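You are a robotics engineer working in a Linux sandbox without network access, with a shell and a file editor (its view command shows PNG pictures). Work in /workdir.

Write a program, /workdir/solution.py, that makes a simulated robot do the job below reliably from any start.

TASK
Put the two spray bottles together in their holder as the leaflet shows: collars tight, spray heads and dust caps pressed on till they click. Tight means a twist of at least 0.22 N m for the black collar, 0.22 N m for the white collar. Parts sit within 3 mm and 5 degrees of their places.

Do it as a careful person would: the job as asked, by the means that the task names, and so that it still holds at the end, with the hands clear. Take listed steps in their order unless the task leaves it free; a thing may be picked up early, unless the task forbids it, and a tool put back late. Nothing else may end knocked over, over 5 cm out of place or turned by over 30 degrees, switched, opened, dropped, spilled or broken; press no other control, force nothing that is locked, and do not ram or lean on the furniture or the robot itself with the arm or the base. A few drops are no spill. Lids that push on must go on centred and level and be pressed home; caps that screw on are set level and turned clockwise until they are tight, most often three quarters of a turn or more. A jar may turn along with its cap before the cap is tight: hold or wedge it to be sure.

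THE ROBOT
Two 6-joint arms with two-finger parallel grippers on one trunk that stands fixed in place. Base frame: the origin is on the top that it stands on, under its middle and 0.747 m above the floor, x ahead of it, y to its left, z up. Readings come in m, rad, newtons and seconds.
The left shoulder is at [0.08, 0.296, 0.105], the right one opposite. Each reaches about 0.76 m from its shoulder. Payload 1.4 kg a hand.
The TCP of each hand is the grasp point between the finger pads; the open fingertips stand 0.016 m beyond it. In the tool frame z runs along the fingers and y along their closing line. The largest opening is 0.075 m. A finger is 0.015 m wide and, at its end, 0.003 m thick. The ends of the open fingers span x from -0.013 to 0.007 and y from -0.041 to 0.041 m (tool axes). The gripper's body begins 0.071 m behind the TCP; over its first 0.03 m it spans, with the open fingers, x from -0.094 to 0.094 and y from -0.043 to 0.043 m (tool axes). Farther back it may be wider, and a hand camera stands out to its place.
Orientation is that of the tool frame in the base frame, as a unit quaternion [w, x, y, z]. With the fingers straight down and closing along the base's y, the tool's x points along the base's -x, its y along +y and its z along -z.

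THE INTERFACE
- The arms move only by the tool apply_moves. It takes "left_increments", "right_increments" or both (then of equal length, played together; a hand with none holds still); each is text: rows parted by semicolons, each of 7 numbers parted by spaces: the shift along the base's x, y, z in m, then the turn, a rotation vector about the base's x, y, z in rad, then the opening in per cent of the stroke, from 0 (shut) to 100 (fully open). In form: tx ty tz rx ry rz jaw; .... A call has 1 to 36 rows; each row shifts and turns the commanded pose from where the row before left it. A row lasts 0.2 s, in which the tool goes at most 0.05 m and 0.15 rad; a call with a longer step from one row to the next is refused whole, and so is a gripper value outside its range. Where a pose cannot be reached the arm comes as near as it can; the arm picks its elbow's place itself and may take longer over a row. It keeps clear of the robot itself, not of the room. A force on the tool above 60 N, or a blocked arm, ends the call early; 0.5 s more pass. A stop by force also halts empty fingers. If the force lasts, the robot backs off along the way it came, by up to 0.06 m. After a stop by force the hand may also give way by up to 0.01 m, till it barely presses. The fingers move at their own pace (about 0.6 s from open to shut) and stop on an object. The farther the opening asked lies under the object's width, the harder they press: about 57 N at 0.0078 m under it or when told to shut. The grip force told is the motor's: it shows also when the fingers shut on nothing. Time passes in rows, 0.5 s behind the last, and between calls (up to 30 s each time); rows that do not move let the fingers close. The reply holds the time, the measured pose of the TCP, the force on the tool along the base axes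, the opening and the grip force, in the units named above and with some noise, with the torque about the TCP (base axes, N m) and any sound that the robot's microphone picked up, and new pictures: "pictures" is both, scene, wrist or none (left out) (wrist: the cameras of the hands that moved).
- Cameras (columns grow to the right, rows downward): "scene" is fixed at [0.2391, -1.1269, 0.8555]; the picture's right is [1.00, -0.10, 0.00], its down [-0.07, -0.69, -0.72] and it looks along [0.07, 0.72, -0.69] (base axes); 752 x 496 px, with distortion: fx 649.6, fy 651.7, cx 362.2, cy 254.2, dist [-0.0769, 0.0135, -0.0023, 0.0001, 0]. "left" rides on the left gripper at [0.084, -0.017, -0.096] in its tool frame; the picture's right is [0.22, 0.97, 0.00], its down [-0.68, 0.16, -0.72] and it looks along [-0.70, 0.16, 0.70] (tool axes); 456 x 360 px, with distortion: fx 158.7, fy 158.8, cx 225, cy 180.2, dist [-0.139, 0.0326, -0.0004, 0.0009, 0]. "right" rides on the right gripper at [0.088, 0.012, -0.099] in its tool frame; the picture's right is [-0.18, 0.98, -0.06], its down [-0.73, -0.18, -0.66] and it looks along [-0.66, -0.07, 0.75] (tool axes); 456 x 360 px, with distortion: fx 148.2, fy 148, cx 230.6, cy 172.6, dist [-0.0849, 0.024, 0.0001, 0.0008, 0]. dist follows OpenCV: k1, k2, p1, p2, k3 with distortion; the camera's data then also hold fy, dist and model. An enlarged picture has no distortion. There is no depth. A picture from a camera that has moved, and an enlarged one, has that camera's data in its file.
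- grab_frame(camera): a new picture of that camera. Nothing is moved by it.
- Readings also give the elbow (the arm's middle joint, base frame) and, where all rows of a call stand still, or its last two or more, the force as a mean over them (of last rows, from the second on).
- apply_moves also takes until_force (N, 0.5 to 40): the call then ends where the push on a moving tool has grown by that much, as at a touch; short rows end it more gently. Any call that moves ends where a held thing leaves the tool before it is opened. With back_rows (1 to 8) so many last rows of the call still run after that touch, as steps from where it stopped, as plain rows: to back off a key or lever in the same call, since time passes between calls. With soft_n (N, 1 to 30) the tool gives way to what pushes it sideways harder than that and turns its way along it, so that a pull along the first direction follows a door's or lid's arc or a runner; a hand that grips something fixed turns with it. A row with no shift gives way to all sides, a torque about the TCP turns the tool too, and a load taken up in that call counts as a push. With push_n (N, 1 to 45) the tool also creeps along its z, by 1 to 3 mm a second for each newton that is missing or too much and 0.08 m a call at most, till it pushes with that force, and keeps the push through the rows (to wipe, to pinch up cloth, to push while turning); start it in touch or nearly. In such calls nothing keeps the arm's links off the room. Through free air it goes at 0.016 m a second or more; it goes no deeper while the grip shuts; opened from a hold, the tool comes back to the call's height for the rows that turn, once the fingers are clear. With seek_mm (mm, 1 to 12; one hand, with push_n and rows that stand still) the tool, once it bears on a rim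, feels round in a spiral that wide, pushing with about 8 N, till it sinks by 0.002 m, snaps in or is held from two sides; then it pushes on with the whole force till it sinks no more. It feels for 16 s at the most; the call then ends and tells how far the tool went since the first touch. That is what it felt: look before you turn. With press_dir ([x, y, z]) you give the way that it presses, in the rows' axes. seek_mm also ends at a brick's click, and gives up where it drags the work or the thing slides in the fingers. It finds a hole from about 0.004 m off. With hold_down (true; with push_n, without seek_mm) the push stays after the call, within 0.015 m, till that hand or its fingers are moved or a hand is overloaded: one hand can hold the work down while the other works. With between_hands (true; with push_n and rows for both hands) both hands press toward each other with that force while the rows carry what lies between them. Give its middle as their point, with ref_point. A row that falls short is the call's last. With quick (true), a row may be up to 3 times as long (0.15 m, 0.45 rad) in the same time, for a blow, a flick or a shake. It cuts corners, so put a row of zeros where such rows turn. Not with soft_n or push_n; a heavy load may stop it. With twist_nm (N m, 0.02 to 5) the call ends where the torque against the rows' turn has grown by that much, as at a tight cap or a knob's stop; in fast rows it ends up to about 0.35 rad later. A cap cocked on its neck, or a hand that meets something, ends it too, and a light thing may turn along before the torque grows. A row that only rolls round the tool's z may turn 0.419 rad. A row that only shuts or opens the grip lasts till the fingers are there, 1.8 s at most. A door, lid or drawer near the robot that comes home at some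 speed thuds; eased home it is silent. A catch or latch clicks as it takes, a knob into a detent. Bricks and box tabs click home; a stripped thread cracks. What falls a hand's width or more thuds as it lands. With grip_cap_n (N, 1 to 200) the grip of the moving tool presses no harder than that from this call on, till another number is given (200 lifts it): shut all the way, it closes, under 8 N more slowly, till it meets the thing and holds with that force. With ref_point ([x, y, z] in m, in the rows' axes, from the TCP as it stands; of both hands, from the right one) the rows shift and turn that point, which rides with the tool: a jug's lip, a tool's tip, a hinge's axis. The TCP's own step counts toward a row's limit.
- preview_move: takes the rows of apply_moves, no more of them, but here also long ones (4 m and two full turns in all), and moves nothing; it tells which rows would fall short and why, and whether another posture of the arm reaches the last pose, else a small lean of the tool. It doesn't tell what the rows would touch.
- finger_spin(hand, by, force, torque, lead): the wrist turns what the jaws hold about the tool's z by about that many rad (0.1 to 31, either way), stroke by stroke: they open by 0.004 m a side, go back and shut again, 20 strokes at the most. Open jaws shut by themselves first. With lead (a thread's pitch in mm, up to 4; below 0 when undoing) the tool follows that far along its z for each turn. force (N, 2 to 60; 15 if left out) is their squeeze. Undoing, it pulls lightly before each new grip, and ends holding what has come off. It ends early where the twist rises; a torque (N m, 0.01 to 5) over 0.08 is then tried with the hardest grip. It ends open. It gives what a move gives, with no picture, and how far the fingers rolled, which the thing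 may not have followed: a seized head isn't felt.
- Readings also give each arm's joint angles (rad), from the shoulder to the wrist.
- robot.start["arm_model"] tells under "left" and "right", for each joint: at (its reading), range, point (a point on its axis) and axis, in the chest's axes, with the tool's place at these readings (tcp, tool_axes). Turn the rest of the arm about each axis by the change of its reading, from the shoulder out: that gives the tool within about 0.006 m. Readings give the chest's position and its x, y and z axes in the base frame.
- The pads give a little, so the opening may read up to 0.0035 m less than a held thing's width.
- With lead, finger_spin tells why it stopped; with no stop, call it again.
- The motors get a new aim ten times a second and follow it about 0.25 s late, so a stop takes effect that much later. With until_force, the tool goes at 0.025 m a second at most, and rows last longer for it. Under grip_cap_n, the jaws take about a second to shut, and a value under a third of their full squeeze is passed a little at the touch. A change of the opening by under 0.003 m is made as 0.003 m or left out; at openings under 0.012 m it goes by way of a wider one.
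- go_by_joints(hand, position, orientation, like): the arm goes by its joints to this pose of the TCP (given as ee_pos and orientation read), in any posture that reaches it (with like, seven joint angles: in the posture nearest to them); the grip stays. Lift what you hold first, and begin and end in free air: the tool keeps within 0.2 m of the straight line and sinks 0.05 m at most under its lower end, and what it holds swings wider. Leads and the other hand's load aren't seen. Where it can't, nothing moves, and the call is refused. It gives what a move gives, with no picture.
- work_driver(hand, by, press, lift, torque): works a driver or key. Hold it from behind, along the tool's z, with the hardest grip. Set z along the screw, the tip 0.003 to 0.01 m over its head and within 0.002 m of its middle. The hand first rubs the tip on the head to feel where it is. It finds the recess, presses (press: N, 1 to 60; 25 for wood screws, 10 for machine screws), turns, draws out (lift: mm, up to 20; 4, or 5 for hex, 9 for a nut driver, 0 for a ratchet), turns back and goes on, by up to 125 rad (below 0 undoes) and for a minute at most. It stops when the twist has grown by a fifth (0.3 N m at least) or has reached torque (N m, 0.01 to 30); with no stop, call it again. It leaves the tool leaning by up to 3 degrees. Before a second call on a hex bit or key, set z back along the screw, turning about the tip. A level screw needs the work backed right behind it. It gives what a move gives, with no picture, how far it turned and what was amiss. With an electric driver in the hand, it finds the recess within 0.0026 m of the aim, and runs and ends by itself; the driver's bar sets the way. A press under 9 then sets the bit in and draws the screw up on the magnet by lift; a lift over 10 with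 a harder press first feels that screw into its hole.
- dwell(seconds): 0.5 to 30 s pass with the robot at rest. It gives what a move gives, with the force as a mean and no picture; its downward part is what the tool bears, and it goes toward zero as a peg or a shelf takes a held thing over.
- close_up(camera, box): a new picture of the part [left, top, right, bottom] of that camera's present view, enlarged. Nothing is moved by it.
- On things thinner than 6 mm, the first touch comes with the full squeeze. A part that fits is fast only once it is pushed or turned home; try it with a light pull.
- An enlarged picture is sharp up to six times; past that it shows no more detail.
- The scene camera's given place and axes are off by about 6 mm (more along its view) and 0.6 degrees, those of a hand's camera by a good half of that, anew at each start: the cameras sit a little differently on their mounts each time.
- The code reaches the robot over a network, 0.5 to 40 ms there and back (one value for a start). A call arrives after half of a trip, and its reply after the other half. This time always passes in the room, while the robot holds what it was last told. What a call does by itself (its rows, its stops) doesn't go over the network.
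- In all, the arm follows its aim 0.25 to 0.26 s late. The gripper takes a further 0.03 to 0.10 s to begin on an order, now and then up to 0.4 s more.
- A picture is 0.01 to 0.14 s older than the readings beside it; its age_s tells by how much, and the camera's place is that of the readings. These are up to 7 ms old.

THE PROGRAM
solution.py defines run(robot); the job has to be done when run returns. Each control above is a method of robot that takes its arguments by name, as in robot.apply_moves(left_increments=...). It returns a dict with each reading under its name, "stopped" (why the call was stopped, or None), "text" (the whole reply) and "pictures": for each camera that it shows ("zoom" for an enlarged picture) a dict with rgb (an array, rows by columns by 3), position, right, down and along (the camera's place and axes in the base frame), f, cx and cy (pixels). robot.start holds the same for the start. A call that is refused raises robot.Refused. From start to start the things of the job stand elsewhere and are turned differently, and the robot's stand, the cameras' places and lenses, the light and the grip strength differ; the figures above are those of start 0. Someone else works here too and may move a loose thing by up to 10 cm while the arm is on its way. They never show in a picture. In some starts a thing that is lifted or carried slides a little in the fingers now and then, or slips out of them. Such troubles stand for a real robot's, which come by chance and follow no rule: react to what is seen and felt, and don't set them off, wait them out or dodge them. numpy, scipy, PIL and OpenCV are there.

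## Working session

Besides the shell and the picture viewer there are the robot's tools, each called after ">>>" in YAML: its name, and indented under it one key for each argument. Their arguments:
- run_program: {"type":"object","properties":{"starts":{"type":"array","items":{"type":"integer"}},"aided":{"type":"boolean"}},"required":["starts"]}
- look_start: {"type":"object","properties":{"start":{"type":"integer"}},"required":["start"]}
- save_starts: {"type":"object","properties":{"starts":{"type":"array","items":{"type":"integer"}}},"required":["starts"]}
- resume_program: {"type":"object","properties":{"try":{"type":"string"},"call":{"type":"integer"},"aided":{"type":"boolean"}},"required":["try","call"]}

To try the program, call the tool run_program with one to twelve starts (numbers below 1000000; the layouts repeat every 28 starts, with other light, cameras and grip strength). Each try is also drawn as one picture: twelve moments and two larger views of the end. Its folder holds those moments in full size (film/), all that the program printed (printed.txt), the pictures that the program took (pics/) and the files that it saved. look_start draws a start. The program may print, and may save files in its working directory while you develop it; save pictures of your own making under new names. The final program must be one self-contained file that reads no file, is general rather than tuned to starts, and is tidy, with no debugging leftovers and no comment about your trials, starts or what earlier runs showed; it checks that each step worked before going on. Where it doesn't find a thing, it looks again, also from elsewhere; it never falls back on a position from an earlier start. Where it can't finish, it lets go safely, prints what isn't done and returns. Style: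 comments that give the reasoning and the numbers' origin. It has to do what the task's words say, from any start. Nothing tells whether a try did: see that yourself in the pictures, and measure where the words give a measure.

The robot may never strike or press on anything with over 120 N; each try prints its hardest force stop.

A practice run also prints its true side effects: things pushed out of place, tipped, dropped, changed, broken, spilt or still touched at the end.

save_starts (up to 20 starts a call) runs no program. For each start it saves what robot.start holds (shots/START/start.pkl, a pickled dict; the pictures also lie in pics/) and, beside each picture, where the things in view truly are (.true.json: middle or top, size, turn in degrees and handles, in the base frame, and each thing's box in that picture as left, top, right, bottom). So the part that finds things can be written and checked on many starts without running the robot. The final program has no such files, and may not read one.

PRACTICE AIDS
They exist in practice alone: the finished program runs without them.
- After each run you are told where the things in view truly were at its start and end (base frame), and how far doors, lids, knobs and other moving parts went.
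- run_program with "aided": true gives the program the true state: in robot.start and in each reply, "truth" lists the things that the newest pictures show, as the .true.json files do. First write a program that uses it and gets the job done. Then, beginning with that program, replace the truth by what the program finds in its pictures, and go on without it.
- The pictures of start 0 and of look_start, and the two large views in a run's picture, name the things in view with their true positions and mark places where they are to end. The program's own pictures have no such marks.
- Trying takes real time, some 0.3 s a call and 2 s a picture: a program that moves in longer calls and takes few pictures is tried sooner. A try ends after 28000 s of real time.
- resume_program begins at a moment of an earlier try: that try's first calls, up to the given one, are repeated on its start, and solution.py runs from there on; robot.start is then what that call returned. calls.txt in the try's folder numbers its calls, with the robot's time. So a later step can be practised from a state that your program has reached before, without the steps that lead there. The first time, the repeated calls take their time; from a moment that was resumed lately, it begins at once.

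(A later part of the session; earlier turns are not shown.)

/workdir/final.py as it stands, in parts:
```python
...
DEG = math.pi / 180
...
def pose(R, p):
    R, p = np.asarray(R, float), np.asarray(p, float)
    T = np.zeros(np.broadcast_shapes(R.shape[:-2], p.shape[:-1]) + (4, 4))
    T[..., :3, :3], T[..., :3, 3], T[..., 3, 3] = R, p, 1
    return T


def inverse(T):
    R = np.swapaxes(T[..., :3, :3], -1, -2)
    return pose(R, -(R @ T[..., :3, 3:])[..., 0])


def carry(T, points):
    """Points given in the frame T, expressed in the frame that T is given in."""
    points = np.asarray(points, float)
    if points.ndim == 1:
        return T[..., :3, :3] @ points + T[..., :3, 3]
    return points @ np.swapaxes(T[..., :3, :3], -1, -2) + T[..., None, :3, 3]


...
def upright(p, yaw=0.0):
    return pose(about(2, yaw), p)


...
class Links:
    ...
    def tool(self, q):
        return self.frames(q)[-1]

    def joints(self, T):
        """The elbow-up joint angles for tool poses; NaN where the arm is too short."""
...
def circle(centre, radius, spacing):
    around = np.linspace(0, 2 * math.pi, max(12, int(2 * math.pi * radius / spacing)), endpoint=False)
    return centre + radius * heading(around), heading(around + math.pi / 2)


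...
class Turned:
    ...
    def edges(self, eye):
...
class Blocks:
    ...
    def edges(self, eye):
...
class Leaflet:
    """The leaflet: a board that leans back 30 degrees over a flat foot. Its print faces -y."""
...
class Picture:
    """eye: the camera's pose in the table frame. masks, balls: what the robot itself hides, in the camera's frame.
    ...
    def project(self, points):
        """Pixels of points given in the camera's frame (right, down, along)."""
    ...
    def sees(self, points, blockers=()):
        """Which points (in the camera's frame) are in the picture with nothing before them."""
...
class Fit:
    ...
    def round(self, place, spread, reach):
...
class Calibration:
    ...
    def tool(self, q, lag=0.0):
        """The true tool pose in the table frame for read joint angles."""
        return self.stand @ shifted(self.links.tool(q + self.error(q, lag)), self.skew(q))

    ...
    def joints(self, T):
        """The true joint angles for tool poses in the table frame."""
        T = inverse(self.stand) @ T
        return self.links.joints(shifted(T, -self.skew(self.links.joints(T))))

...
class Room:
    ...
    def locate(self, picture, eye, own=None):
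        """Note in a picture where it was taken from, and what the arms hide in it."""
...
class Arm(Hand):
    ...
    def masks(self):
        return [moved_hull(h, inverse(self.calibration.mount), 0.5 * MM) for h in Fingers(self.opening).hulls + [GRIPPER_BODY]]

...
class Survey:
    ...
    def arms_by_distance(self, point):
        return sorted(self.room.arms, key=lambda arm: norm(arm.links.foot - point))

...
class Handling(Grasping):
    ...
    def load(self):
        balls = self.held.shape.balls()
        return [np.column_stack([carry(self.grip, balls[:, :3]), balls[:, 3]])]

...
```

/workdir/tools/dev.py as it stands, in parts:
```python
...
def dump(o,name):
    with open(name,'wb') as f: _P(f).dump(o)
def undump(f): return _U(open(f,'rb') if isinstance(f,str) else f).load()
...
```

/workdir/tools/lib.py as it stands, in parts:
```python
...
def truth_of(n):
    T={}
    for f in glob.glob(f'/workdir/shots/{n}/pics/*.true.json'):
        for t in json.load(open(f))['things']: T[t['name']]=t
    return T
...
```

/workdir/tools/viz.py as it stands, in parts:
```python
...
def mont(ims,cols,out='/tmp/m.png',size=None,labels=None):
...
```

```bash
cd /workdir && cat src/80_survey.py; grep -h "leaflet" runs/038_start*/printed.txt | grep -v MOVED | cut -c1-150; python tools/sum.py 038_start214 | rev | cut -c1-300 | rev
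```

```text
# ---------------------------------------------------------------------------------------------
# The survey: the holder, the leaflet and the arms' calibration.
# ---------------------------------------------------------------------------------------------

TALLEST_PART = 0.12    # the pumps in their rack


class Survey:
    def __init__(self, robot):
        self.robot, self.room, self.random = robot, Room(), np.random.default_rng(0)
        self.worker, self.helper = (Arm(robot, side, self.room) for side in ("left", "right"))
        self.scene = Picture(robot.start["pictures"]["scene"])
        self.room.widen(self.scene.eye[:3, 3])
        self.shapes = self.usual_shapes = make_shapes(1.0)
        self.holder, self.leaflet = self.add("holder"), self.add("leaflet")
        self.holder_pictures = []

    def add(self, name):
        self.room.things.append(Thing(name, self.shapes.get(name.split()[-1])))
        return self.room.things[-1]

    def arms_by_distance(self, point):
        return sorted(self.room.arms, key=lambda arm: norm(arm.links.foot - point))

    def scene_look(self, points):
        picture = close_up(self.robot, "scene", self.scene, carry(inverse(self.scene.eye), points))
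        return picture and self.room.locate(picture, picture.told)

    def place_leaflet(self, pictures, least):
        place, scale, evidence = find_leaflet(pictures, self.random)
        trace("leaflet", evidence, place[:2, 3], scale)
        if evidence > least:
            self.leaflet.shape, self.leaflet.pose = Leaflet(scale), place
        elif self.room.unseen > Leaflet.HEIGHT:
            self.leaflet.pose = None

    def view(self, arm, target, near, far):
        """Bring the arm's camera to see the target; False if it cannot get there."""
        q, _ = arm.viewpoints(target, near, far, 0.015)
        return arm.try_travel(sorted(q, key=lambda q: norm(q - arm.joints) + self.random.uniform()))

    def fit_holder(self, picture, guess, turns, reach):
        """The holder, at its usual size, in all six degrees of freedom; None if the picture does not show it."""
        if picture is None:
            return None
        shape, expected = self.usual_shapes["holder"], inverse(picture.eye) @ guess
        blockers = self.room.blockers(picture, [self.holder])
        guesses = [pose(expected[:3, :3] @ about(2, turn), expected[:3, 3] * far) for turn in turns for far in (0.94, 1, 1.06)]
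        fit = best_fit(Fit([(picture, shape, blockers)], lambda x: [nudged(T, x)], [0.03] * 3 + [0.1] * 3, reaches=(14, 10, 7, 4, 2.5))
                       for _, T in likely_places(picture, shape, guesses, blockers, reach, 4))
        trace("holder", fit)
        return fit if fit and fit.score > 0.5 and fit.share > 0.4 else None

    def spot_holder(self, picture, look):
        for spot in wooden_spots(picture, 0.02, [], [0.2, 0], 0.7):
            region = spot + box_corners((-0.1, 0.1), (-0.1, 0.1), (0,))
            fit = self.fit_holder(look(region), upright(spot * [1, 1, 0]), np.arange(18) * math.pi / 18, 0.04)
            if fit:
                T = picture.eye @ fit.poses[0]
                return upright(T[:3, 3] * [1, 1, 0], math.atan2(T[1, 0], T[0, 0]))
        return None

    def find_holder(self):
        """With the scene camera if it can see the holder, else from above with the hand cameras."""
        room = self.room
        self.place_leaflet([room.locate(self.scene, self.scene.told)], 1.2)
        for arm in room.arms:
            arm.rise(room.unseen + 0.04)
        self.scene = room.locate(Picture(self.robot.grab_frame(camera="scene")["pictures"]["scene"]), self.scene.told)
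        self.place_leaflet([self.scene], 1.2)
        self.holder.pose = self.spot_holder(self.scene, self.scene_look)
        targets = [carry(self.leaflet.pose, [0, -0.22, 0])] * 2 if self.leaflet.pose is not None else []
        targets += [arm.links.foot + [ahead, aside, 0] for ahead, aside in ((0.25, 0), (0.2, 0.15), (0.2, -0.15)) for arm in room.arms]
        for target in targets:
            arm = self.arms_by_distance(target)[0]
            if self.holder.pose is None and self.view(arm, target, 0.4, 0.65):
                self.holder.pose = self.spot_holder(arm.glance(), arm.look)
        if self.holder.pose is None:
            raise Trouble("the holder is nowhere to be seen")
        self.worker, self.helper = self.arms_by_distance(self.holder.middle)
        room.widen(self.holder.middle, 0.3)    # the kit and the leaflet lie round the holder

    def sight_holder(self, arm, views, near, far):
        """Measure the arm against the holder from postures as unlike each other as may be."""
        calibration, tried = arm.calibration, [view[0] for view in arm.calibration.hand_views]
        for _ in range(2 * views + 2):
            count = len(calibration.hand_views)
            if count >= views:
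                return
            q, eyes = arm.viewpoints(self.holder.middle, near, far, 0.02 if self.room.unseen else 0.035)
            q = q[self.room.in_sight(self.holder, self.holder.middle, eyes)]
            novelty = norm((q[:, None] - tried) * [1.5, 1.5, 1.5, 1, 1, 0.5]).min(1) if tried else 0
            if not arm.try_travel(q[np.argsort(0.3 * norm(q - arm.joints) - novelty)]):
                continue
            tried.append(arm.q)
            reach = 0.07 if count == 0 else 0.04 if count < 3 else 0.02
            picture = arm.look(surround(self.holder.shape, self.holder.pose, 0.7 * reach))
            fit = self.fit_holder(picture, self.holder.pose, (-1.5 * reach, 0, 1.5 * reach), reach)
            if fit:
                calibration.hand_views.append((arm.q, arm.lag, fit.poses[0], Calibration.weight(fit, 0.2 * MM, 0.001)))
                calibration.solve()
                self.holder_pictures.append((picture, fit.poses[0]))
                beside = carry(fit.poses[0], heading(np.arange(40) * math.pi / 20) * [0.125, 0.085, 0])
                colours = np.log(sample(picture.smooth, picture.project(beside)) + 4)
                arm.table_warmths += list(colours[picture.sees(beside) & (np.ptp(colours, axis=1) < GREY)] @ [1, 0, -1])
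                if arm is self.worker:
                    self.holder.pose = calibration.holder
        if len(calibration.hand_views) < 0.6 * views:
            raise Trouble(f"the {arm.side} camera does not get to see the holder")

    def sight_fingers(self, arm):
        """Measure where the camera sits against the fingers, at three openings."""
        views = []
        for opening in (0.02, 0.045, STROKE):
            arm.grip(opening)
            span = opening / 2 + 0.012
            picture = arm.look(carry(arm.tool, box_corners((-0.012, 0.015), (-span, span), (-0.02, 0.02))))
            picture.masks = []
            views.append((picture, Fingers(arm.opening), []))
        fit = best_fit(Fit(views, lambda x: [nudged(T, x)] * 3, [0.006] * 3 + [0.01] * 3, reaches=(14, 10, 6, 4, 2.5))
                       for _, T in likely_places(*views[0][:2], [inverse(arm.calibration.mount)], [], 0.012, 2))
        trace("fingers", fit, between(inverse(arm.calibration.mount), fit.poses[0]) * 1e3)
        if fit.score > 0.4:
            arm.calibration.finger_views.append((fit.poses[0], Calibration.weight(fit, 0.15 * MM, 0.01)))
            arm.calibration.solve()

    def sight_leaflet(self, sightings, target):
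        """Add a view of the target to the sightings, and place the leaflet by all of them."""
        arm = self.worker
        if self.view(arm, target if self.leaflet.pose is None else self.leaflet.middle - UP * 0.06, 0.4, 0.65):
            sightings.append((arm.glance(), arm.q, arm.lag))
        for picture, q, lag in sightings:
            picture.eye = arm.calibration.tool(q, lag) @ arm.calibration.mount
        self.place_leaflet([self.scene] + [picture for picture, _, _ in sightings], 2.2)

    def calibrate_worker(self):
        """First from above the leaflet's height; once the leaflet is measured, also from lower down."""
        arm, room, sightings = self.worker, self.room, []
        arm.calibration = Calibration(arm.links, arm.calibration.told_mount, self.holder.pose)
        self.sight_holder(arm, 3, 0.35, 0.6)
        for x, y in ((0, 0.3), (0, -0.3), (0.3, 0), (-0.3, 0)) * 2:
            if self.leaflet.pose is None or len(sightings) < 2:
                self.sight_leaflet(sightings, carry(self.holder.pose, [x, y, 0.1]))
        if self.leaflet.pose is None:
            raise Trouble("the leaflet is nowhere to be seen")
        room.widen(carry(self.leaflet.pose, self.leaflet.shape.corners))
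        ring = self.holder.middle + 0.45 * heading(np.arange(24) * math.pi / 12)
        room.widen(ring[carry(inverse(self.leaflet.pose), ring)[:, 1] < 0])    # the work place, before the leaflet
        room.widen(arm.links.foot - [0.1, 0, 0], 0.22)    # the robot stands at the table's open side
        room.unseen = TALLEST_PART
        for views in (4, 7, 10):
            self.sight_fingers(arm)
            self.sight_holder(arm, views, 0.18, 0.38)
        self.sight_leaflet(sightings, None)
        self.scale = arm.calibration.scale
        self.shapes = make_shapes(self.scale)
        self.holder.shape = self.shapes["holder"]
        # The other arm takes the holder as measured here, so that both share one table frame.
        self.helper.calibration = Calibration(self.helper.links, self.helper.calibration.told_mount, self.holder.pose,
                                              holder=([0] * 3, [1e-5] * 3), scale=([self.scale], [1e-5]))

    def park(self, arm):
        """Fold an arm up, as far as may be from where the other one works."""
        q = self.random.uniform([-2.4, -0.6, 1.0, 0.3, 1.4, -0.2], [2.4, 0.5, 2.0, 1.45, 1.7, 0.2], (1500, 6))
        q = q[(arm.slack(q) > 0.05) & (arm.ball_gaps(q, arm.opening).min(-1) > 0.03) & (arm.links.tool(q)[:, 2, 3] > 0.2)]
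        other = next(other for other in self.room.arms if other is not arm)
        work = [self.holder.middle] + [thing.middle for thing in self.room.placed() if thing.kind in self.shapes]
        near = np.exp([[-rod_distance(link * [1, 1, 0], other.links.foot, place).min(-1) / 0.07
                        for link in arm.balls(q, arm.opening)[1]] for place in work])
        in_the_way = (3 * near[0] + near.max(0)).sum(0)    # every way leads to the holder, so that counts most
        if not arm.try_travel(q[np.argsort(0.03 * norm(q - arm.joints) + in_the_way)][::4]):
            raise Trouble(f"the {arm.side} arm cannot get out of the way")

    def employ(self, arm):
        """Let this arm be the one that works; the first time, it has to be measured."""
        if arm is self.worker:
            return
        self.park(self.worker)
        if len(arm.calibration.hand_views) < 6:
            for views, far in ((3, 0.55), (6, 0.45), (9, 0.4)):
                self.sight_fingers(arm)
                self.sight_holder(arm, views, 0.45 * far, far)
        self.worker, self.helper = arm, self.worker


#0 leaflet 1.502 [0.33 0.48] 0.977
#3 leaflet 1.580 [0.31 0.51] 0.982
#12 leaflet 2.672 [0.31 0.51] 0.987
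#14 leaflet 3.429 [0.31 0.51] 0.982
#48 leaflet 3.426 [0.3  0.51] 0.979
#0 leaflet 1.953 [ 0.35 -0.03] 0.937
#3 leaflet 2.160 [ 0.35 -0.03] 0.941
#18 leaflet 3.520 [ 0.35 -0.04] 0.951
#20 leaflet 4.956 [ 0.35 -0.04] 0.955
#54 leaflet 6.374 [ 0.35 -0.04] 0.955
#0 leaflet 1.250 [ 0.47 -0.14] 1.045
#3 leaflet 1.235 [ 0.47 -0.14] 1.046
#12 leaflet 2.197 [ 0.49 -0.12] 0.902
#14 leaflet 2.647 [ 0.49 -0.13] 0.904
#48 leaflet 3.676 [ 0.49 -0.13] 0.928
#0 leaflet 1.586 [ 0.46 -0.09] 0.935
#3 leaflet 1.505 [ 0.48 -0.08] 0.952
#14 leaflet 3.102 [ 0.47 -0.09] 0.958
#16 leaflet 4.192 [ 0.47 -0.08] 0.955
#50 leaflet 4.874 [ 0.47 -0.08] 0.951
#0 leaflet 2.058 [ 0.5  -0.16] 1.044
#3 leaflet 2.113 [ 0.5  -0.16] 1.043
#12 leaflet 2.600 [ 0.5  -0.16] 1.047
#14 leaflet 3.123 [ 0.5  -0.16] 1.048
#48 leaflet 4.310 [ 0.5  -0.16] 1.044
#0 leaflet 2.003 [ 0.52 -0.15] 0.948
#3 leaflet 1.995 [ 0.52 -0.15] 0.945
#12 leaflet 3.076 [ 0.52 -0.15] 0.948
#14 leaflet 4.682 [ 0.51 -0.15] 0.940
#48 leaflet 6.414 [ 0.51 -0.15] 0.945
#0 leaflet 2.092 [ 0.5  -0.28] 1.019
#3 leaflet 2.119 [ 0.5  -0.28] 1.019
#14 leaflet 2.129 [ 0.5  -0.28] 1.017
#16 leaflet 2.134 [ 0.5  -0.28] 1.016
#18 leaflet 2.679 [ 0.5  -0.28] 1.025
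#53 leaflet 3.768 [ 0.5  -0.28] 1.029
#0 leaflet 1.516 [ 0.4  -0.14] 0.980
#3 leaflet 1.535 [ 0.4  -0.14] 0.980
#12 leaflet 1.882 [ 0.42 -0.11] 0.997
#14 leaflet 2.629 [ 0.42 -0.11] 0.996
#48 leaflet 3.134 [ 0.42 -0.11] 1.003bash: rev: command not found
bash: rev: command not found
Exception ignored on flushing sys.stdout:
BrokenPipeError: [Errno 32] Broken pipe
```

View /workdir/runs/038_start214/film.png

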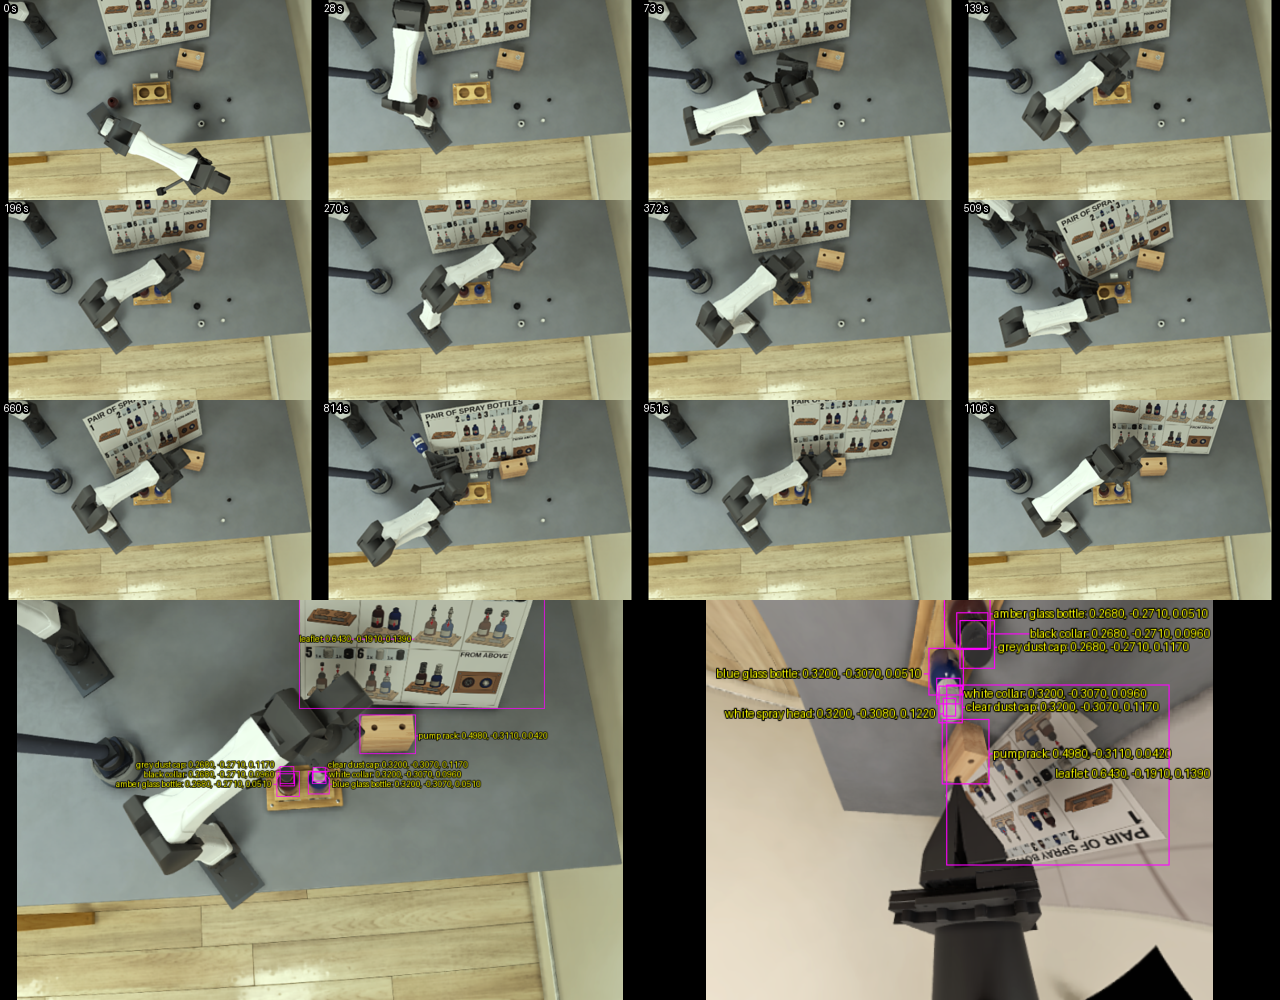

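```bash
cd /workdir && sed -n '/^def find_leaflet/,/^def [a-z_]*(/p' src/75_finding.py; grep -n "^def \|^class " src/75_finding.py src/40_fitting.py; ls runs/038_start214/pics | head -30 | tr '\n' ' '; cat tools/lib.py; ls exp
```

```text
def find_leaflet(pictures, random):
    """The leaflet's pose, its scale, and the evidence for them. It is bright and full of print."""
    maps = []
    for picture in pictures:
        white = picture.smooth.min(2)
        paper = cv2.morphologyEx(white, cv2.MORPH_CLOSE, np.ones((17, 17), np.uint8))
        ink = cv2.blur(np.minimum((paper - white) / (0.25 * paper + 15), 1) * (paper > 0.4 * np.percentile(paper, 97)), (15, 15))
        maps.append(np.dstack([np.log(paper + 10), np.minimum(ink / 0.3, 1), open_view(picture)]))
    # Points on the printed face as (along, up), each from 0 to 1, and points on its rim.
    face = np.array([(u, v) for u in np.linspace(0.07, 0.93, 7) for v in np.linspace(0.12, 0.92, 5)])
    shares = np.linspace(0.08, 0.92, 6)
    rim = np.array([(u, v) for u in shares for v in (0, 1)] + [(u, v) for v in shares for u in (0, 1)])
    inward = ((rim == 0) * 1.0 - (rim == 1)) * [1, 1.4]

    def rate(tries, astride):
        u, v = np.vstack([face, rim + astride * inward, rim - astride * inward]).T
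        spots = np.column_stack([(u - 0.5) * Leaflet.WIDTH, v * Leaflet.LEAN, v * Leaflet.HEIGHT])
        points = carry(upright(tries[:, :3] * [1, 1, 0], tries[:, 2]), spots * tries[:, 3, None, None])
        normal = unit(np.cross(points[:, len(face) - 1] - points[:, 0], points[:, 1] - points[:, 0]))
        total = np.zeros(len(tries))
        for picture, image in zip(pictures, maps):
            values, seen = looked_up(picture, image, points)
            inner, outer = np.split(values[:, len(face):], 2, 1)
            step = (np.tanh((inner[..., 0] - outer[..., 0]) / 0.3) + inner[..., 1] - outer[..., 1]) * seen[:, -len(rim):]
            printed = (2 * values[:, :len(face), 1] - 1) * seen[:, :len(face)]
            facing = (normal * unit(picture.eye[:3, 3] - points.mean(1))).sum(1)
            total += np.clip(4 * facing - 1, 0, 1) * (printed.mean(1) + step.mean(1))
        return total

    tries = random.uniform([-0.2, -0.8, -math.pi, 0.92], [0.9, 0.8, math.pi, 1.08], (8000, 4))
    for astride in np.geomspace(0.12, 0.015, 9):
        rates = rate(tries, astride)
        best = tries[np.argsort(-rates)[:40]]
        tries = np.repeat(best, 20, 0) + random.normal(size=(800, 4)) * astride * [0.25, 0.25, 1.2, 0.4]
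        tries[:, 3] = np.clip(tries[:, 3], 0.9, 1.1)
    x, y, yaw, scale = np.median(best[:15], axis=0)
    return upright([x, y, 0], yaw), scale, rate(np.array([[x, y, yaw, scale]]), 0.06)[0]


src/75_finding.py:9:def like_table(picture, colours):
src/75_finding.py:14:def around(centre, reach):
src/75_finding.py:18:def surround(shape, place, border):
src/75_finding.py:23:def open_view(picture, blockers=()):
src/75_finding.py:32:def looked_up(picture, image, points):
src/75_finding.py:41:def top_view(picture, height, blockers, centre, reach):
src/75_finding.py:48:def peaks(response, apart, least):
src/75_finding.py:54:def wooden_spots(picture, height, blockers, centre, reach):
src/75_finding.py:64:def blobs(picture, blockers, centre, reach):
src/75_finding.py:90:def resting_poses(shape, spot, face, lean=0.0):
src/75_finding.py:100:def tone(picture, shape, place, blockers, on_table=True):
src/75_finding.py:115:def kit_number(kind, ratio):
src/75_finding.py:127:def blue_end(pictures):
src/75_finding.py:148:def find_leaflet(pictures, random):
src/40_fitting.py:5:def sample(image, pixels):
src/40_fitting.py:14:class Picture:
src/40_fitting.py:77:class Outline:
src/40_fitting.py:132:class Fit:
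src/40_fitting.py:177:def likely_places(picture, shape, guesses, blockers, reach, count=3):
src/40_fitting.py:196:def best_fit(fits):
src/40_fitting.py:200:def fit_resting(picture, shape, guesses, blockers, reach, height=0.002, count=3):
000_left.json 000_left.png 000_right.json 000_right.png 000_scene.json 000_scene.png 004_scene.json 004_scene.png 005_zoom.json 005_zoom.png 008_zoom.json 008_zoom.png 010_zoom.json 010_zoom.png 013_zoom.json 013_zoom.png 015_right.json 015_right.png 018_right.json 018_right.png 020_zoom.json 020_zoom.png 022_zoom.json 022_zoom.png 025_zoom.json 025_zoom.png 028_zoom.json 028_zoom.png 030_zoom.json 030_zoom.png import glob,sys,pickle,time,json
sys.path.insert(0,'/workdir/tools')
for _f in sorted(glob.glob('/workdir/src/[0-9]*.py')): exec(compile(open(_f).read(),_f,'exec'))
exec(open('/workdir/tools/dev.py').read()); _D.save=False
from viz import mont,lift,overlay
np.set_printoptions(precision=3,suppress=True,linewidth=200)
def truth_of(n):
    T={}
    for f in glob.glob(f'/workdir/shots/{n}/pics/*.true.json'):
        for t in json.load(open(f))['things']: T[t['name']]=t
    return T
def start_of(n): return pickle.load(open(f'/workdir/shots/{n}/start.pkl','rb'))
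SHOTS=list(range(32))+[56,57,84,85]
def load_survey(path):
    d=undump(path);S=d[0] if isinstance(d,tuple) else d
    for a in S.room.arms:
        o=a.calibration
        if 'skew' not in o.value: o.value['skew']=np.zeros(1)
    return d
cont.py
e1.py
e10.py
e2.py
e3.py
e4.py
e5.py
e6.py
e7.py
e8.py
e9.py
errmodel.py
exp1.py
feas.py
fingerfit.py
full.py
h1.py
holderfit.py
meet.py
partfit.py
phys.py
s1.py
s2.py
s3.py
s4.py
shapeopt.py
shapeopt2.py
t1.py
t2.py
t3.py
t4.py
```

```bash
cd /workdir && sed -n 1,175p src/40_fitting.py; sed -n 23,40p src/75_finding.py; cat runs/038_start214/pics/015_right.json | head -c 600; echo; ls runs/038_start214 | grep -v jpg | tr '\n' ' '; cat tools/viz.py | head -40
```

```text
# ---------------------------------------------------------------------------------------------
# Pictures, and fitting shapes to the edges in them.
# ---------------------------------------------------------------------------------------------

def sample(image, pixels):
    """The image at sub-pixel places (any leading shape), with the channels last."""
    flat = np.asarray(pixels, np.float32).reshape(-1, 2)
    rows = np.concatenate([flat, np.zeros((1024 - len(flat) % 1024, 2), np.float32)]).reshape(-1, 1024, 2)
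    values = cv2.remap(image, rows, None, cv2.INTER_LINEAR, borderMode=cv2.BORDER_REPLICATE)
    values = values.reshape(rows.shape[0] * 1024, -1)
    return values[:len(flat)].reshape(np.shape(pixels)[:-1] + values.shape[1:])


class Picture:
    """eye: the camera's pose in the table frame. masks, balls: what the robot itself hides, in the camera's frame.

    table_warmth: the log ratio of red to blue in which this camera shows the table, once that is known.
    """

    def __init__(self, data):
        self.rgb = np.asarray(data["rgb"])
        self.size = np.array(self.rgb.shape[1::-1])
        self.focal = np.array([data["f"], data.get("fy", data["f"])])
        self.centre = np.array([data["cx"], data["cy"]])
        self.lens = data.get("dist")
        axes = np.array([data["right"], data["down"], data["along"]]).T
        self.told = pose(Rotation.from_matrix(axes).as_matrix(), data["position"])
        self.smooth = cv2.GaussianBlur(self.rgb.astype(np.float32), (0, 0), 0.8)
        self.eye, self.masks, self.balls = self.told, [], np.zeros((0, 4))
        self.table_warmth, self.fields = np.inf, {}

    def project(self, points):
        """Pixels of points given in the camera's frame (right, down, along)."""
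        flat = points[..., :2] / np.maximum(points[..., 2:], 1e-3)
        if self.lens is not None:
            k1, k2, p1, p2, k3 = self.lens
            x, y = flat[..., :1], flat[..., 1:]
            rr = np.minimum(x * x + y * y, 25)
            flat = flat * (1 + rr * (k1 + rr * (k2 + rr * k3))) + np.concatenate(
                [2 * p1 * x * y + p2 * (rr + 2 * x * x), p1 * (rr + 2 * y * y) + 2 * p2 * x * y], -1)
        return flat * self.focal + self.centre

    def rays(self, pixels):
        flat = (np.asarray(pixels, float) - self.centre) / self.focal
        if self.lens is not None:
            flat = cv2.undistortPoints(flat.reshape(-1, 1, 2), np.eye(3), np.asarray(self.lens, float)).reshape(flat.shape)
        return unit(np.concatenate([flat, np.ones_like(flat[..., :1])], -1))

    def holds(self, pixels, border=3):
        return ((pixels >= border) & (pixels <= self.size - 1 - border)).all(-1)

    def sees(self, points, blockers=()):
        """Which points (in the camera's frame) are in the picture with nothing before them."""
        away = norm(points)
        seen = (points[:, 2] > np.maximum(0.02, 0.35 * away)) & self.holds(self.project(points))
        points, away = points[seen], away[seen, None]
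        along = points / away @ self.balls[:, :3].T
        behind = (along > 0) & (along < away) & (norm(self.balls[:, :3]) ** 2 - along ** 2 < self.balls[:, 3] ** 2)
        seen[seen] = ~behind.any(1) & ~hidden(points, np.zeros(3), [*self.masks, *blockers])
        return seen

    def field(self, blur):
        """Per pixel (cos, sin) of twice the edge normal's angle, fading to 0 where there is no edge.

        It tells which way an edge runs whatever its contrast, so it serves for black, white and
        clear parts in any light.
        """
        if blur not in self.fields:
            image = cv2.GaussianBlur(np.sqrt(self.rgb.astype(np.float32) + 8), (0, 0), blur)
            gx, gy = cv2.Scharr(image, -1, 1, 0, scale=1 / 32), cv2.Scharr(image, -1, 0, 1, scale=1 / 32)
            xx, yy, xy = (gx * gx).sum(2), (gy * gy).sum(2), (gx * gy).sum(2)
            grain = 12 * np.percentile((xx + yy)[::3, ::3], 35) + (0.1 / blur) ** 2
            self.fields[blur] = np.dstack([xx - yy, 2 * xy]) / (xx + yy + np.float32(grain))[..., None]
        return self.fields[blur]


class Outline:
    """The edge points of a shape that one picture can show, with the shape at pose T in the camera."""

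    def __init__(self, picture, shape, T, blockers=()):
        self.picture = picture
        points, tangents = shape.edges(np.linalg.solve(T[:3, :3], -T[:3, 3]))
        seen = picture.sees(carry(T, points), blockers)
        self.points, self.tangents = points[seen], tangents[seen]
        self.share = seen.sum() / max(len(seen), 1)

    def pixels(self, T):
        return self.picture.project(carry(T, self.points))

    def normals(self, T):
        along = unit(self.picture.project(carry(T, self.points + 0.1 * MM * self.tangents)) - self.pixels(T))
        return np.column_stack([-along[:, 1], along[:, 0]])

    def doubled(self, T):
        x, y = self.normals(T).T
        return np.column_stack([x * x - y * y, 2 * x * y])

    def agreement(self, T):
        """Per point, from -1 to 1: how well the picture has an edge there that runs the same way."""
        return (sample(self.picture.field(1.0), self.pixels(T)) * self.doubled(T)).sum(1)

    def slide(self, T, reach, step):
        """Mean agreement for all shifts of up to reach pixels, on a grid of step pixels."""
        count = int(reach / step) + 1
        field = cv2.blur(self.picture.field(1.0 if step < 3 else 1.5), (step | 1, step | 1))[::step, ::step]
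        field = np.pad(field, ((count + 1, count + 1), (count + 1, count + 1), (0, 0)))
        cells = np.round(self.pixels(T) / step).astype(int) + 1
        low, high = cells.min(0), cells.max(0) + 1
        stencil = np.zeros((high[1] - low[1], high[0] - low[0], 2), np.float32)
        np.add.at(stencil, (cells[:, 1] - low[1], cells[:, 0] - low[0]), self.doubled(T))
        window = field[low[1]:high[1] + 2 * count, low[0]:high[0] + 2 * count]
        shifts = np.arange(-count, count + 1) * step
        return cv2.matchTemplate(window, stencil, cv2.TM_CCORR) / len(cells), np.dstack(np.meshgrid(shifts, shifts))

    def crossings(self, T, reach):
        """Along each point's normal: where edges cross it (pixels) and how clear they are (0 to 1)."""
        pixels, normals = self.pixels(T), self.normals(T)
        offsets = np.arange(-reach - 1, reach + 1.01, 0.5)
        line = pixels[:, None] + offsets[:, None] * normals[:, None]
        beside = (normals[:, ::-1] * [1.5, -1.5])[:, None]
        colours = sum(sample(self.picture.smooth, line + k * beside) for k in (-1, 0, 1))
        slope = norm(colours[:, 2:] - colours[:, :-2])
        before, here, after = slope[:, :-2], slope[:, 1:-1], slope[:, 2:]
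        peak = (here > before) & (here >= after)
        places = offsets[2:-2] + 0.25 * (after - before) / np.maximum(2 * here - before - after, 1e-6) * peak
        runs = (sample(self.picture.field(1.0), line[:, 2:-2]) * self.doubled(T)[:, None]).sum(-1)
        # A ripple on the flank of a strong edge (sharpening leaves those) is not an edge of its own.
        leading = here / np.maximum(ndimage.maximum_filter1d(here, 13, axis=1), 1e-6)
        return places, peak * np.clip(runs, 0, 1) ** 2 * np.sqrt(leading)


class Fit:
    """Least-squares fit of parameters x so that shapes lie on the edges of their pictures.

    views: (picture, shape, blockers in that camera's frame); place(x): each shape's pose in its camera.
    The prior is 0 +- spread. reaches: how far (pixels) edges are sought in each round.
    """

    def __init__(self, views, place, spread, start=None, reaches=(7, 4, 2.5)):
        spread = np.asarray(spread, float)
        self.x = np.zeros(len(spread)) if start is None else np.array(start, float)
        self.score, self.share, self.information = 0.0, 0.0, np.zeros((len(spread),) * 2)
        for reach in reaches:
            self.outlines = [Outline(picture, shape, T, blockers)
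                             for (picture, shape, blockers), T in zip(views, place(self.x))]
            if sum(len(o.points) for o in self.outlines) < 12:
                self.score = 0.0
                break
            self.round(place, spread, reach)
            self.share = max(o.share for o in self.outlines)
        self.poses = place(self.x)
        self.surprise = norm(self.x / spread)

    def round(self, place, spread, reach):
        def pixels(x):
            return np.vstack([o.pixels(T) for o, T in zip(self.outlines, place(x))])

        pairs = list(zip(self.outlines, place(self.x)))
        normals, here = np.vstack([o.normals(T) for o, T in pairs]), pixels(self.x)
        places, clarity = (np.vstack(c) for c in zip(*[o.crossings(T, reach) for o, T in pairs]))
        J = np.column_stack([((pixels(self.x + step) - here) * normals).sum(1) for step in np.diag(spread) * 1e-3]) * 1e3
        rows, step = np.arange(len(J)), np.zeros(len(spread))
        for width in np.geomspace(0.6 * reach, max(0.25 * reach, 0.8), 6):
            gap = places - (J @ step)[:, None]
            trust = clarity * np.exp(-0.5 * (gap / width) ** 2)
            best = trust.argmax(1)
            # Neighbouring points err together, so each counts as if it were 2 pixels uncertain.
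            weight = trust[rows, best] / 2.0 ** 2
            normal = J.T @ (J * weight[:, None])
            step = np.linalg.solve(normal + np.eye(len(spread)), J.T @ (weight * places[rows, best]) - self.x / spread)
        self.x = self.x + step * spread
        self.information = normal / np.outer(spread, spread)
        self.support = trust[rows, best]
        self.score = self.support.mean()

def open_view(picture, blockers=()):
    """Per pixel, 1 where neither the robot nor one of the blockers hides the table's plane."""
    pixels = np.dstack(np.meshgrid(*[np.arange(1, n, 3) for n in picture.size])).astype(float)
    rays = picture.rays(pixels).reshape(-1, 3)
    points = rays * (picture.eye[2, 3] / np.maximum(-rays @ picture.eye[2, :3], 0.1))[:, None]
    seen = picture.sees(points, blockers).reshape(pixels.shape[:2]).astype(np.float32)
    return cv2.resize(seen, tuple(int(n) for n in picture.size))


def looked_up(picture, image, points):
    """The image's values at points in the table frame. Its last channel tells which of them count."""
    local = carry(inverse(picture.eye), points.reshape(-1, 3))
    pixels = picture.project(local)
    values = sample(image, pixels)
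    counts = picture.holds(pixels) & (local[:, 2] > 0.4 * norm(local)) & (values[:, -1] > 0.99)
    return values[:, :-1].reshape(points.shape[:-1] + (-1,)), counts.reshape(points.shape[:-1])


{"position": [0.1222, 0.0854, 0.4601], "right": [0.129, 0.2176, 0.9675], "down": [-0.3297, -0.9108, 0.2488], "along": [0.9352, -0.3511, -0.0457], "f": 155.4, "cx": 224.4, "cy": 180.3, "fy": 155.4, "dist": [-0.1124, 0.0323, -0.0001, 0.0001, 0], "model": "radial", "age_s": 0.079}
blob0061.pkl blob0062.pkl blob0063.pkl blob0064.pkl blob0065.pkl blob0066.pkl blob0067.pkl blob0068.pkl blob0069.pkl blob0070.pkl blob0071.pkl blob0072.pkl blob0073.pkl blob0074.pkl blob0075.pkl blob0076.pkl blob0079.pkl blob0080.pkl blob0081.pkl blob0082.pkl blob0083.pkl blob0084.pkl blob0085.pkl blob0086.pkl blob0087.pkl blob0088.pkl blob0089.pkl blob0090.pkl blob0091.pkl blob0092.pkl blob0093.pkl blob0096.pkl blob0097.pkl blob0098.pkl blob0099.pkl blob0100.pkl blob0101.pkl blob0104.pkl blob0105.pkl blob0106.pkl blob0107.pkl blob0108.pkl calls.txt ck_bottle0_108.pkl ck_bottle0_453.pkl ck_bottle1_148.pkl ck_bottle1_531.pkl ck_bottle1_677.pkl ck_cap0_792.pkl ck_cap1_863.pkl ck_collar0_309.pkl ck_collar1_479.pkl ck_collar1_555.pkl ck_head0_702.pkl ck_head1_744.pkl ck_pump0_188.pkl ck_pump1_245.pkl film film.png pics printed.txt solution.py import numpy as np, cv2
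def mont(ims,cols,out='/tmp/m.png',size=None,labels=None):
    if size: ims=[cv2.resize(i,(size,int(i.shape[0]*size/i.shape[1])),interpolation=cv2.INTER_AREA) for i in ims]
    h=max(i.shape[0] for i in ims);w=max(i.shape[1] for i in ims)
    M=np.zeros((h*((len(ims)+cols-1)//cols),w*cols,3),np.uint8)
    for k,i in enumerate(ims):
        if i.ndim==2: i=np.dstack([i]*3)
        y,x=h*(k//cols),w*(k%cols); M[y:y+i.shape[0],x:x+i.shape[1]]=i
        cv2.putText(M,str(labels[k] if labels else k),(x+2,y+12),0,.42,(255,255,0),1)
    cv2.imwrite(out,M[...,::-1])
def lift(i,g=.6): return (255*(i/255.)**g).astype(np.uint8)
def overlay(fit,k=0,up=1,g=.8):
    o=fit.outlines[k]; im=lift(o.picture.rgb,g).copy()
    if up!=1: im=cv2.resize(im,None,fx=up,fy=up,interpolation=cv2.INTER_CUBIC)
    n=0
    for oo,T in zip(fit.outlines,fit.poses):
        sup=getattr(fit,'support',np.zeros(9999))[n:n+len(oo.points)]; n+=len(oo.points)
        if oo.picture is not o.picture: continue
        for (u,v),s in zip(oo.pixels(T),sup):
            cv2.circle(im,(int(((u+.5)*up-.5)*16),int(((v+.5)*up-.5)*16)),12,(0,255,0) if s>.25 else (255,0,0),-1,cv2.LINE_AA,4)
    return im
```

```bash
cd /workdir && cat > exp/leafdata.py <<'E'
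exec(open('/workdir/tools/lib.py').read())
import os
out=[]
for d in sorted(glob.glob('runs/03[34578]_start*')):
    cks=sorted(glob.glob(d+'/ck_bottle0_*'),key=lambda f:int(f.split('_')[-1][:-4]))
    if not cks: continue
    try: job=undump(cks[0])
    except Exception as e: print(d,e); continue
    n=int(d.split('start')[1]); last=int(cks[0].split('_')[-1][:-4])
    calls=[int(l.split()[0][1:]) for l in open(d+'/printed.txt') if re.match(r'#\d+ leaflet',l)]
    arm=job.arms_by_distance(job.holder.middle)[0]; pics=[]
    for f in sorted(glob.glob(d+'/pics/*_%s.json'%arm.side)):
        k=int(os.path.basename(f).split('_')[0])
        if k==0 or k>last: continue
        data=json.load(open(f)); data['rgb']=cv2.imread(f[:-4]+'png')[...,::-1].copy()
        p=Picture(data); q=arm.links.joints(p.told@inverse(arm.calibration.told_mount))
        arm.q=q; arm.opening=.075; p.masks=arm.masks(); job.room.locate(p,arm.calibration.tool(q)@arm.calibration.mount,arm)
        pics.append((k<=calls[-1]+2,p))
    t=truth_of(n%28).get('leaflet')
    for b in sorted(glob.glob(d+'/blob*'))[:1]:
        t=undump(b)[-1].get('leaflet',t)
    out.append((d[5:],job.scene,pics,t,job.leaflet.pose,job.leaflet.shape.corners[:,2].max()/Leaflet.HEIGHT))
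    print(d[5:],sum(a for a,_ in pics),len(pics),'scale %.3f'%out[-1][-1],t and ('%.3f'%(t['size'][2]/Leaflet.HEIGHT),t['size'],(job.leaflet.middle-t['centre'])[:2]*1e3,round(math.atan2(*job.leaflet.pose[1::-1,0])/DEG-t['yaw'])))
dump(out,'data/leaf.pkl')
E
python exp/leafdata.py
```

```text
033_start15 2 5 scale 0.944 None
033_start16 3 11 scale 0.927 ('0.955', [0.405, 0.186, 0.256], array([-4.136,  6.092]), -4)
033_start20 2 5 scale 0.961 None
033_start8 2 5 scale 0.976 ('0.985', [0.418, 0.192, 0.264], array([15.34 ,  0.534]), -1)Traceback (most recent call last):
  File "/workdir/exp/leafdata.py", line 21, in <module>
    t=undump(b)[-1].get('leaflet',t)
      ^^^^^^^^^^^^^^^^^
AttributeError: 'tuple' object has no attribute 'get'
```

```bash
cd /workdir && sed -i "s/t=undump(b)\[-1\].get('leaflet',t)/x=undump(b)[-1]; t=x.get('leaflet',t) if isinstance(x,dict) else t/" exp/leafdata.py && python exp/leafdata.py | sed 's/array//'
```

```text
033_start15 2 5 scale 0.944 None
033_start16 3 11 scale 0.927 ('0.955', [0.405, 0.186, 0.256], ([-4.136,  6.092]), -4)
033_start20 2 5 scale 0.961 None
033_start8 2 5 scale 0.976 ('0.985', [0.418, 0.192, 0.264], ([15.34 ,  0.534]), -1)
034_start140 2 7 scale 0.929 None
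034_start141 2 6 scale 0.938 ('0.963', [0.409, 0.187, 0.258], ([ 12.787, -11.847]), -3)
034_start142 2 4 scale 0.967 ('0.970', [0.412, 0.189, 0.26], ([-4.428, -0.666]), 0)
034_start143 3 8 scale 0.998 ('0.996', [0.423, 0.194, 0.267], ([ 6.256, -2.327]), -1)
034_start145 2 9 scale 0.957 ('0.974', [0.413, 0.19, 0.261], ([5.962, 4.405]), -2)
034_start150 2 5 scale 0.990 ('0.996', [0.423, 0.194, 0.267], ([-2.116, -6.067]), 0)
034_start154 2 5 scale 1.008 ('1.019', [0.432, 0.198, 0.273], ([ -8.991, -20.78 ]), 1)
034_start159 3 6 scale 1.011 ('1.015', [0.43, 0.197, 0.272], ([ 4.523, -4.656]), 0)
034_start164 2 6 scale 0.931 ('0.933', [0.396, 0.181, 0.25], ([-1.772,  7.136]), -1)
034_start166 2 6 scale 1.025 ('1.041', [0.442, 0.203, 0.279], ([3.928, 1.328]), 0)
035_start140 2 10 scale 0.925 ('0.944', [0.4, 0.183, 0.253], ([ -4.675, -13.196]), 1)
035_start141 2 4 scale 0.953 ('0.963', [0.409, 0.187, 0.258], ([  1.309, -10.997]), -3)
035_start143 2 7 scale 0.993 ('0.996', [0.423, 0.194, 0.267], ([ 6.745, -0.612]), 1)
035_start145 2 6 scale 0.952 ('0.974', [0.413, 0.19, 0.261], ([ 4.145, -3.05 ]), -4)
035_start154 2 6 scale 1.003 ('1.019', [0.432, 0.198, 0.273], ([-2.076,  1.238]), 0)
035_start164 2 11 scale 0.925 ('0.933', [0.396, 0.181, 0.25], ([-2.651,  6.663]), -2)
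035_start166 2 8 scale 1.036 ('1.041', [0.442, 0.203, 0.279], ([1.38 , 4.424]), 0)
037_start172 2 5 scale 1.042 ('1.049', [0.445, 0.204, 0.281], ([-0.432,  6.814]), 1)
037_start174 4 9 scale 0.986 ('1.000', [0.424, 0.195, 0.268], ([-1.033,  3.778]), 0)
037_start175 2 5 scale 0.917 ('0.925', [0.393, 0.18, 0.248], ([-7.897,  2.338]), 0)
037_start177 2 5 scale 1.000 ('1.045', [0.443, 0.203, 0.28], ([  5.556, -19.103]), 0)
037_start179 2 4 scale 0.928 ('0.940', [0.398, 0.183, 0.252], ([-2.015,  6.868]), 0)
037_start180 2 4 scale 0.902 ('0.959', [0.406, 0.186, 0.257], ([-0.432, -7.059]), -2)
037_start181 2 19 scale 0.927 ('0.937', [0.398, 0.183, 0.251], ([-0.116,  0.576]), -1)
037_start185 2 5 scale 0.988 ('1.011', [0.429, 0.197, 0.271], ([21.227, -5.778]), 1)
038_start202 2 8 scale 0.979 ('1.000', [0.424, 0.195, 0.268], ([2.364, 6.262]), 0)
038_start208 3 7 scale 0.955 ('0.959', [0.406, 0.186, 0.257], ([-7.443,  2.203]), 1)
038_start214 2 5 scale 0.928 ('1.052', [0.446, 0.205, 0.282], ([30.381, -7.366]), -9)
038_start217 2 4 scale 0.951 ('0.970', [0.412, 0.189, 0.26], ([-1.184,  0.976]), -3)
038_start218 2 4 scale 1.044 ('1.067', [0.453, 0.208, 0.286], ([-3.592, -0.135]), 0)
038_start219 2 8 scale 0.945 ('0.955', [0.406, 0.186, 0.256], ([-5.44 ,  8.479]), -3)
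038_start221 3 9 scale 1.029 ('1.045', [0.444, 0.203, 0.28], ([-9.44, -8.61]), -1)
038_start223 2 6 scale 1.003 ('1.011', [0.429, 0.197, 0.271], ([ 1.959, -1.454]), 0)
```

```bash
cd /workdir && cat > /tmp/a.py <<'E'
exec(open('/workdir/tools/lib.py').read())
D={d[0]:d for d in undump('data/leaf.pkl')}
def truepose(t):
    s=t['size'][2]/Leaflet.HEIGHT; return upright(np.array(t['centre'])*[1,1,0],t['yaw']*DEG)@upright(-Leaflet(s).middle*[1,1,0]),s
ims=[]
for n in ('038_start214','037_start185','037_start177'):
  _,scene,pics,t,P,s=D[n]
  for p in [scene]+[p for a,p in pics][:3]:
    im=p.rgb.copy()
    for (T,sc),c in (((P,s),(255,0,0)),(truepose(t),(0,255,0))):
        pts=carry(inverse(p.eye)@T,Leaflet(sc).edges(None)[0]); 
        for u,v in p.project(pts[p.sees(pts)]): cv2.circle(im,(int(u),int(v)),1,c,-1)
    ims.append(im)
mont(ims,4,'/tmp/m.png',400)
E
python /tmp/a.py
```

```text
(no output)
```

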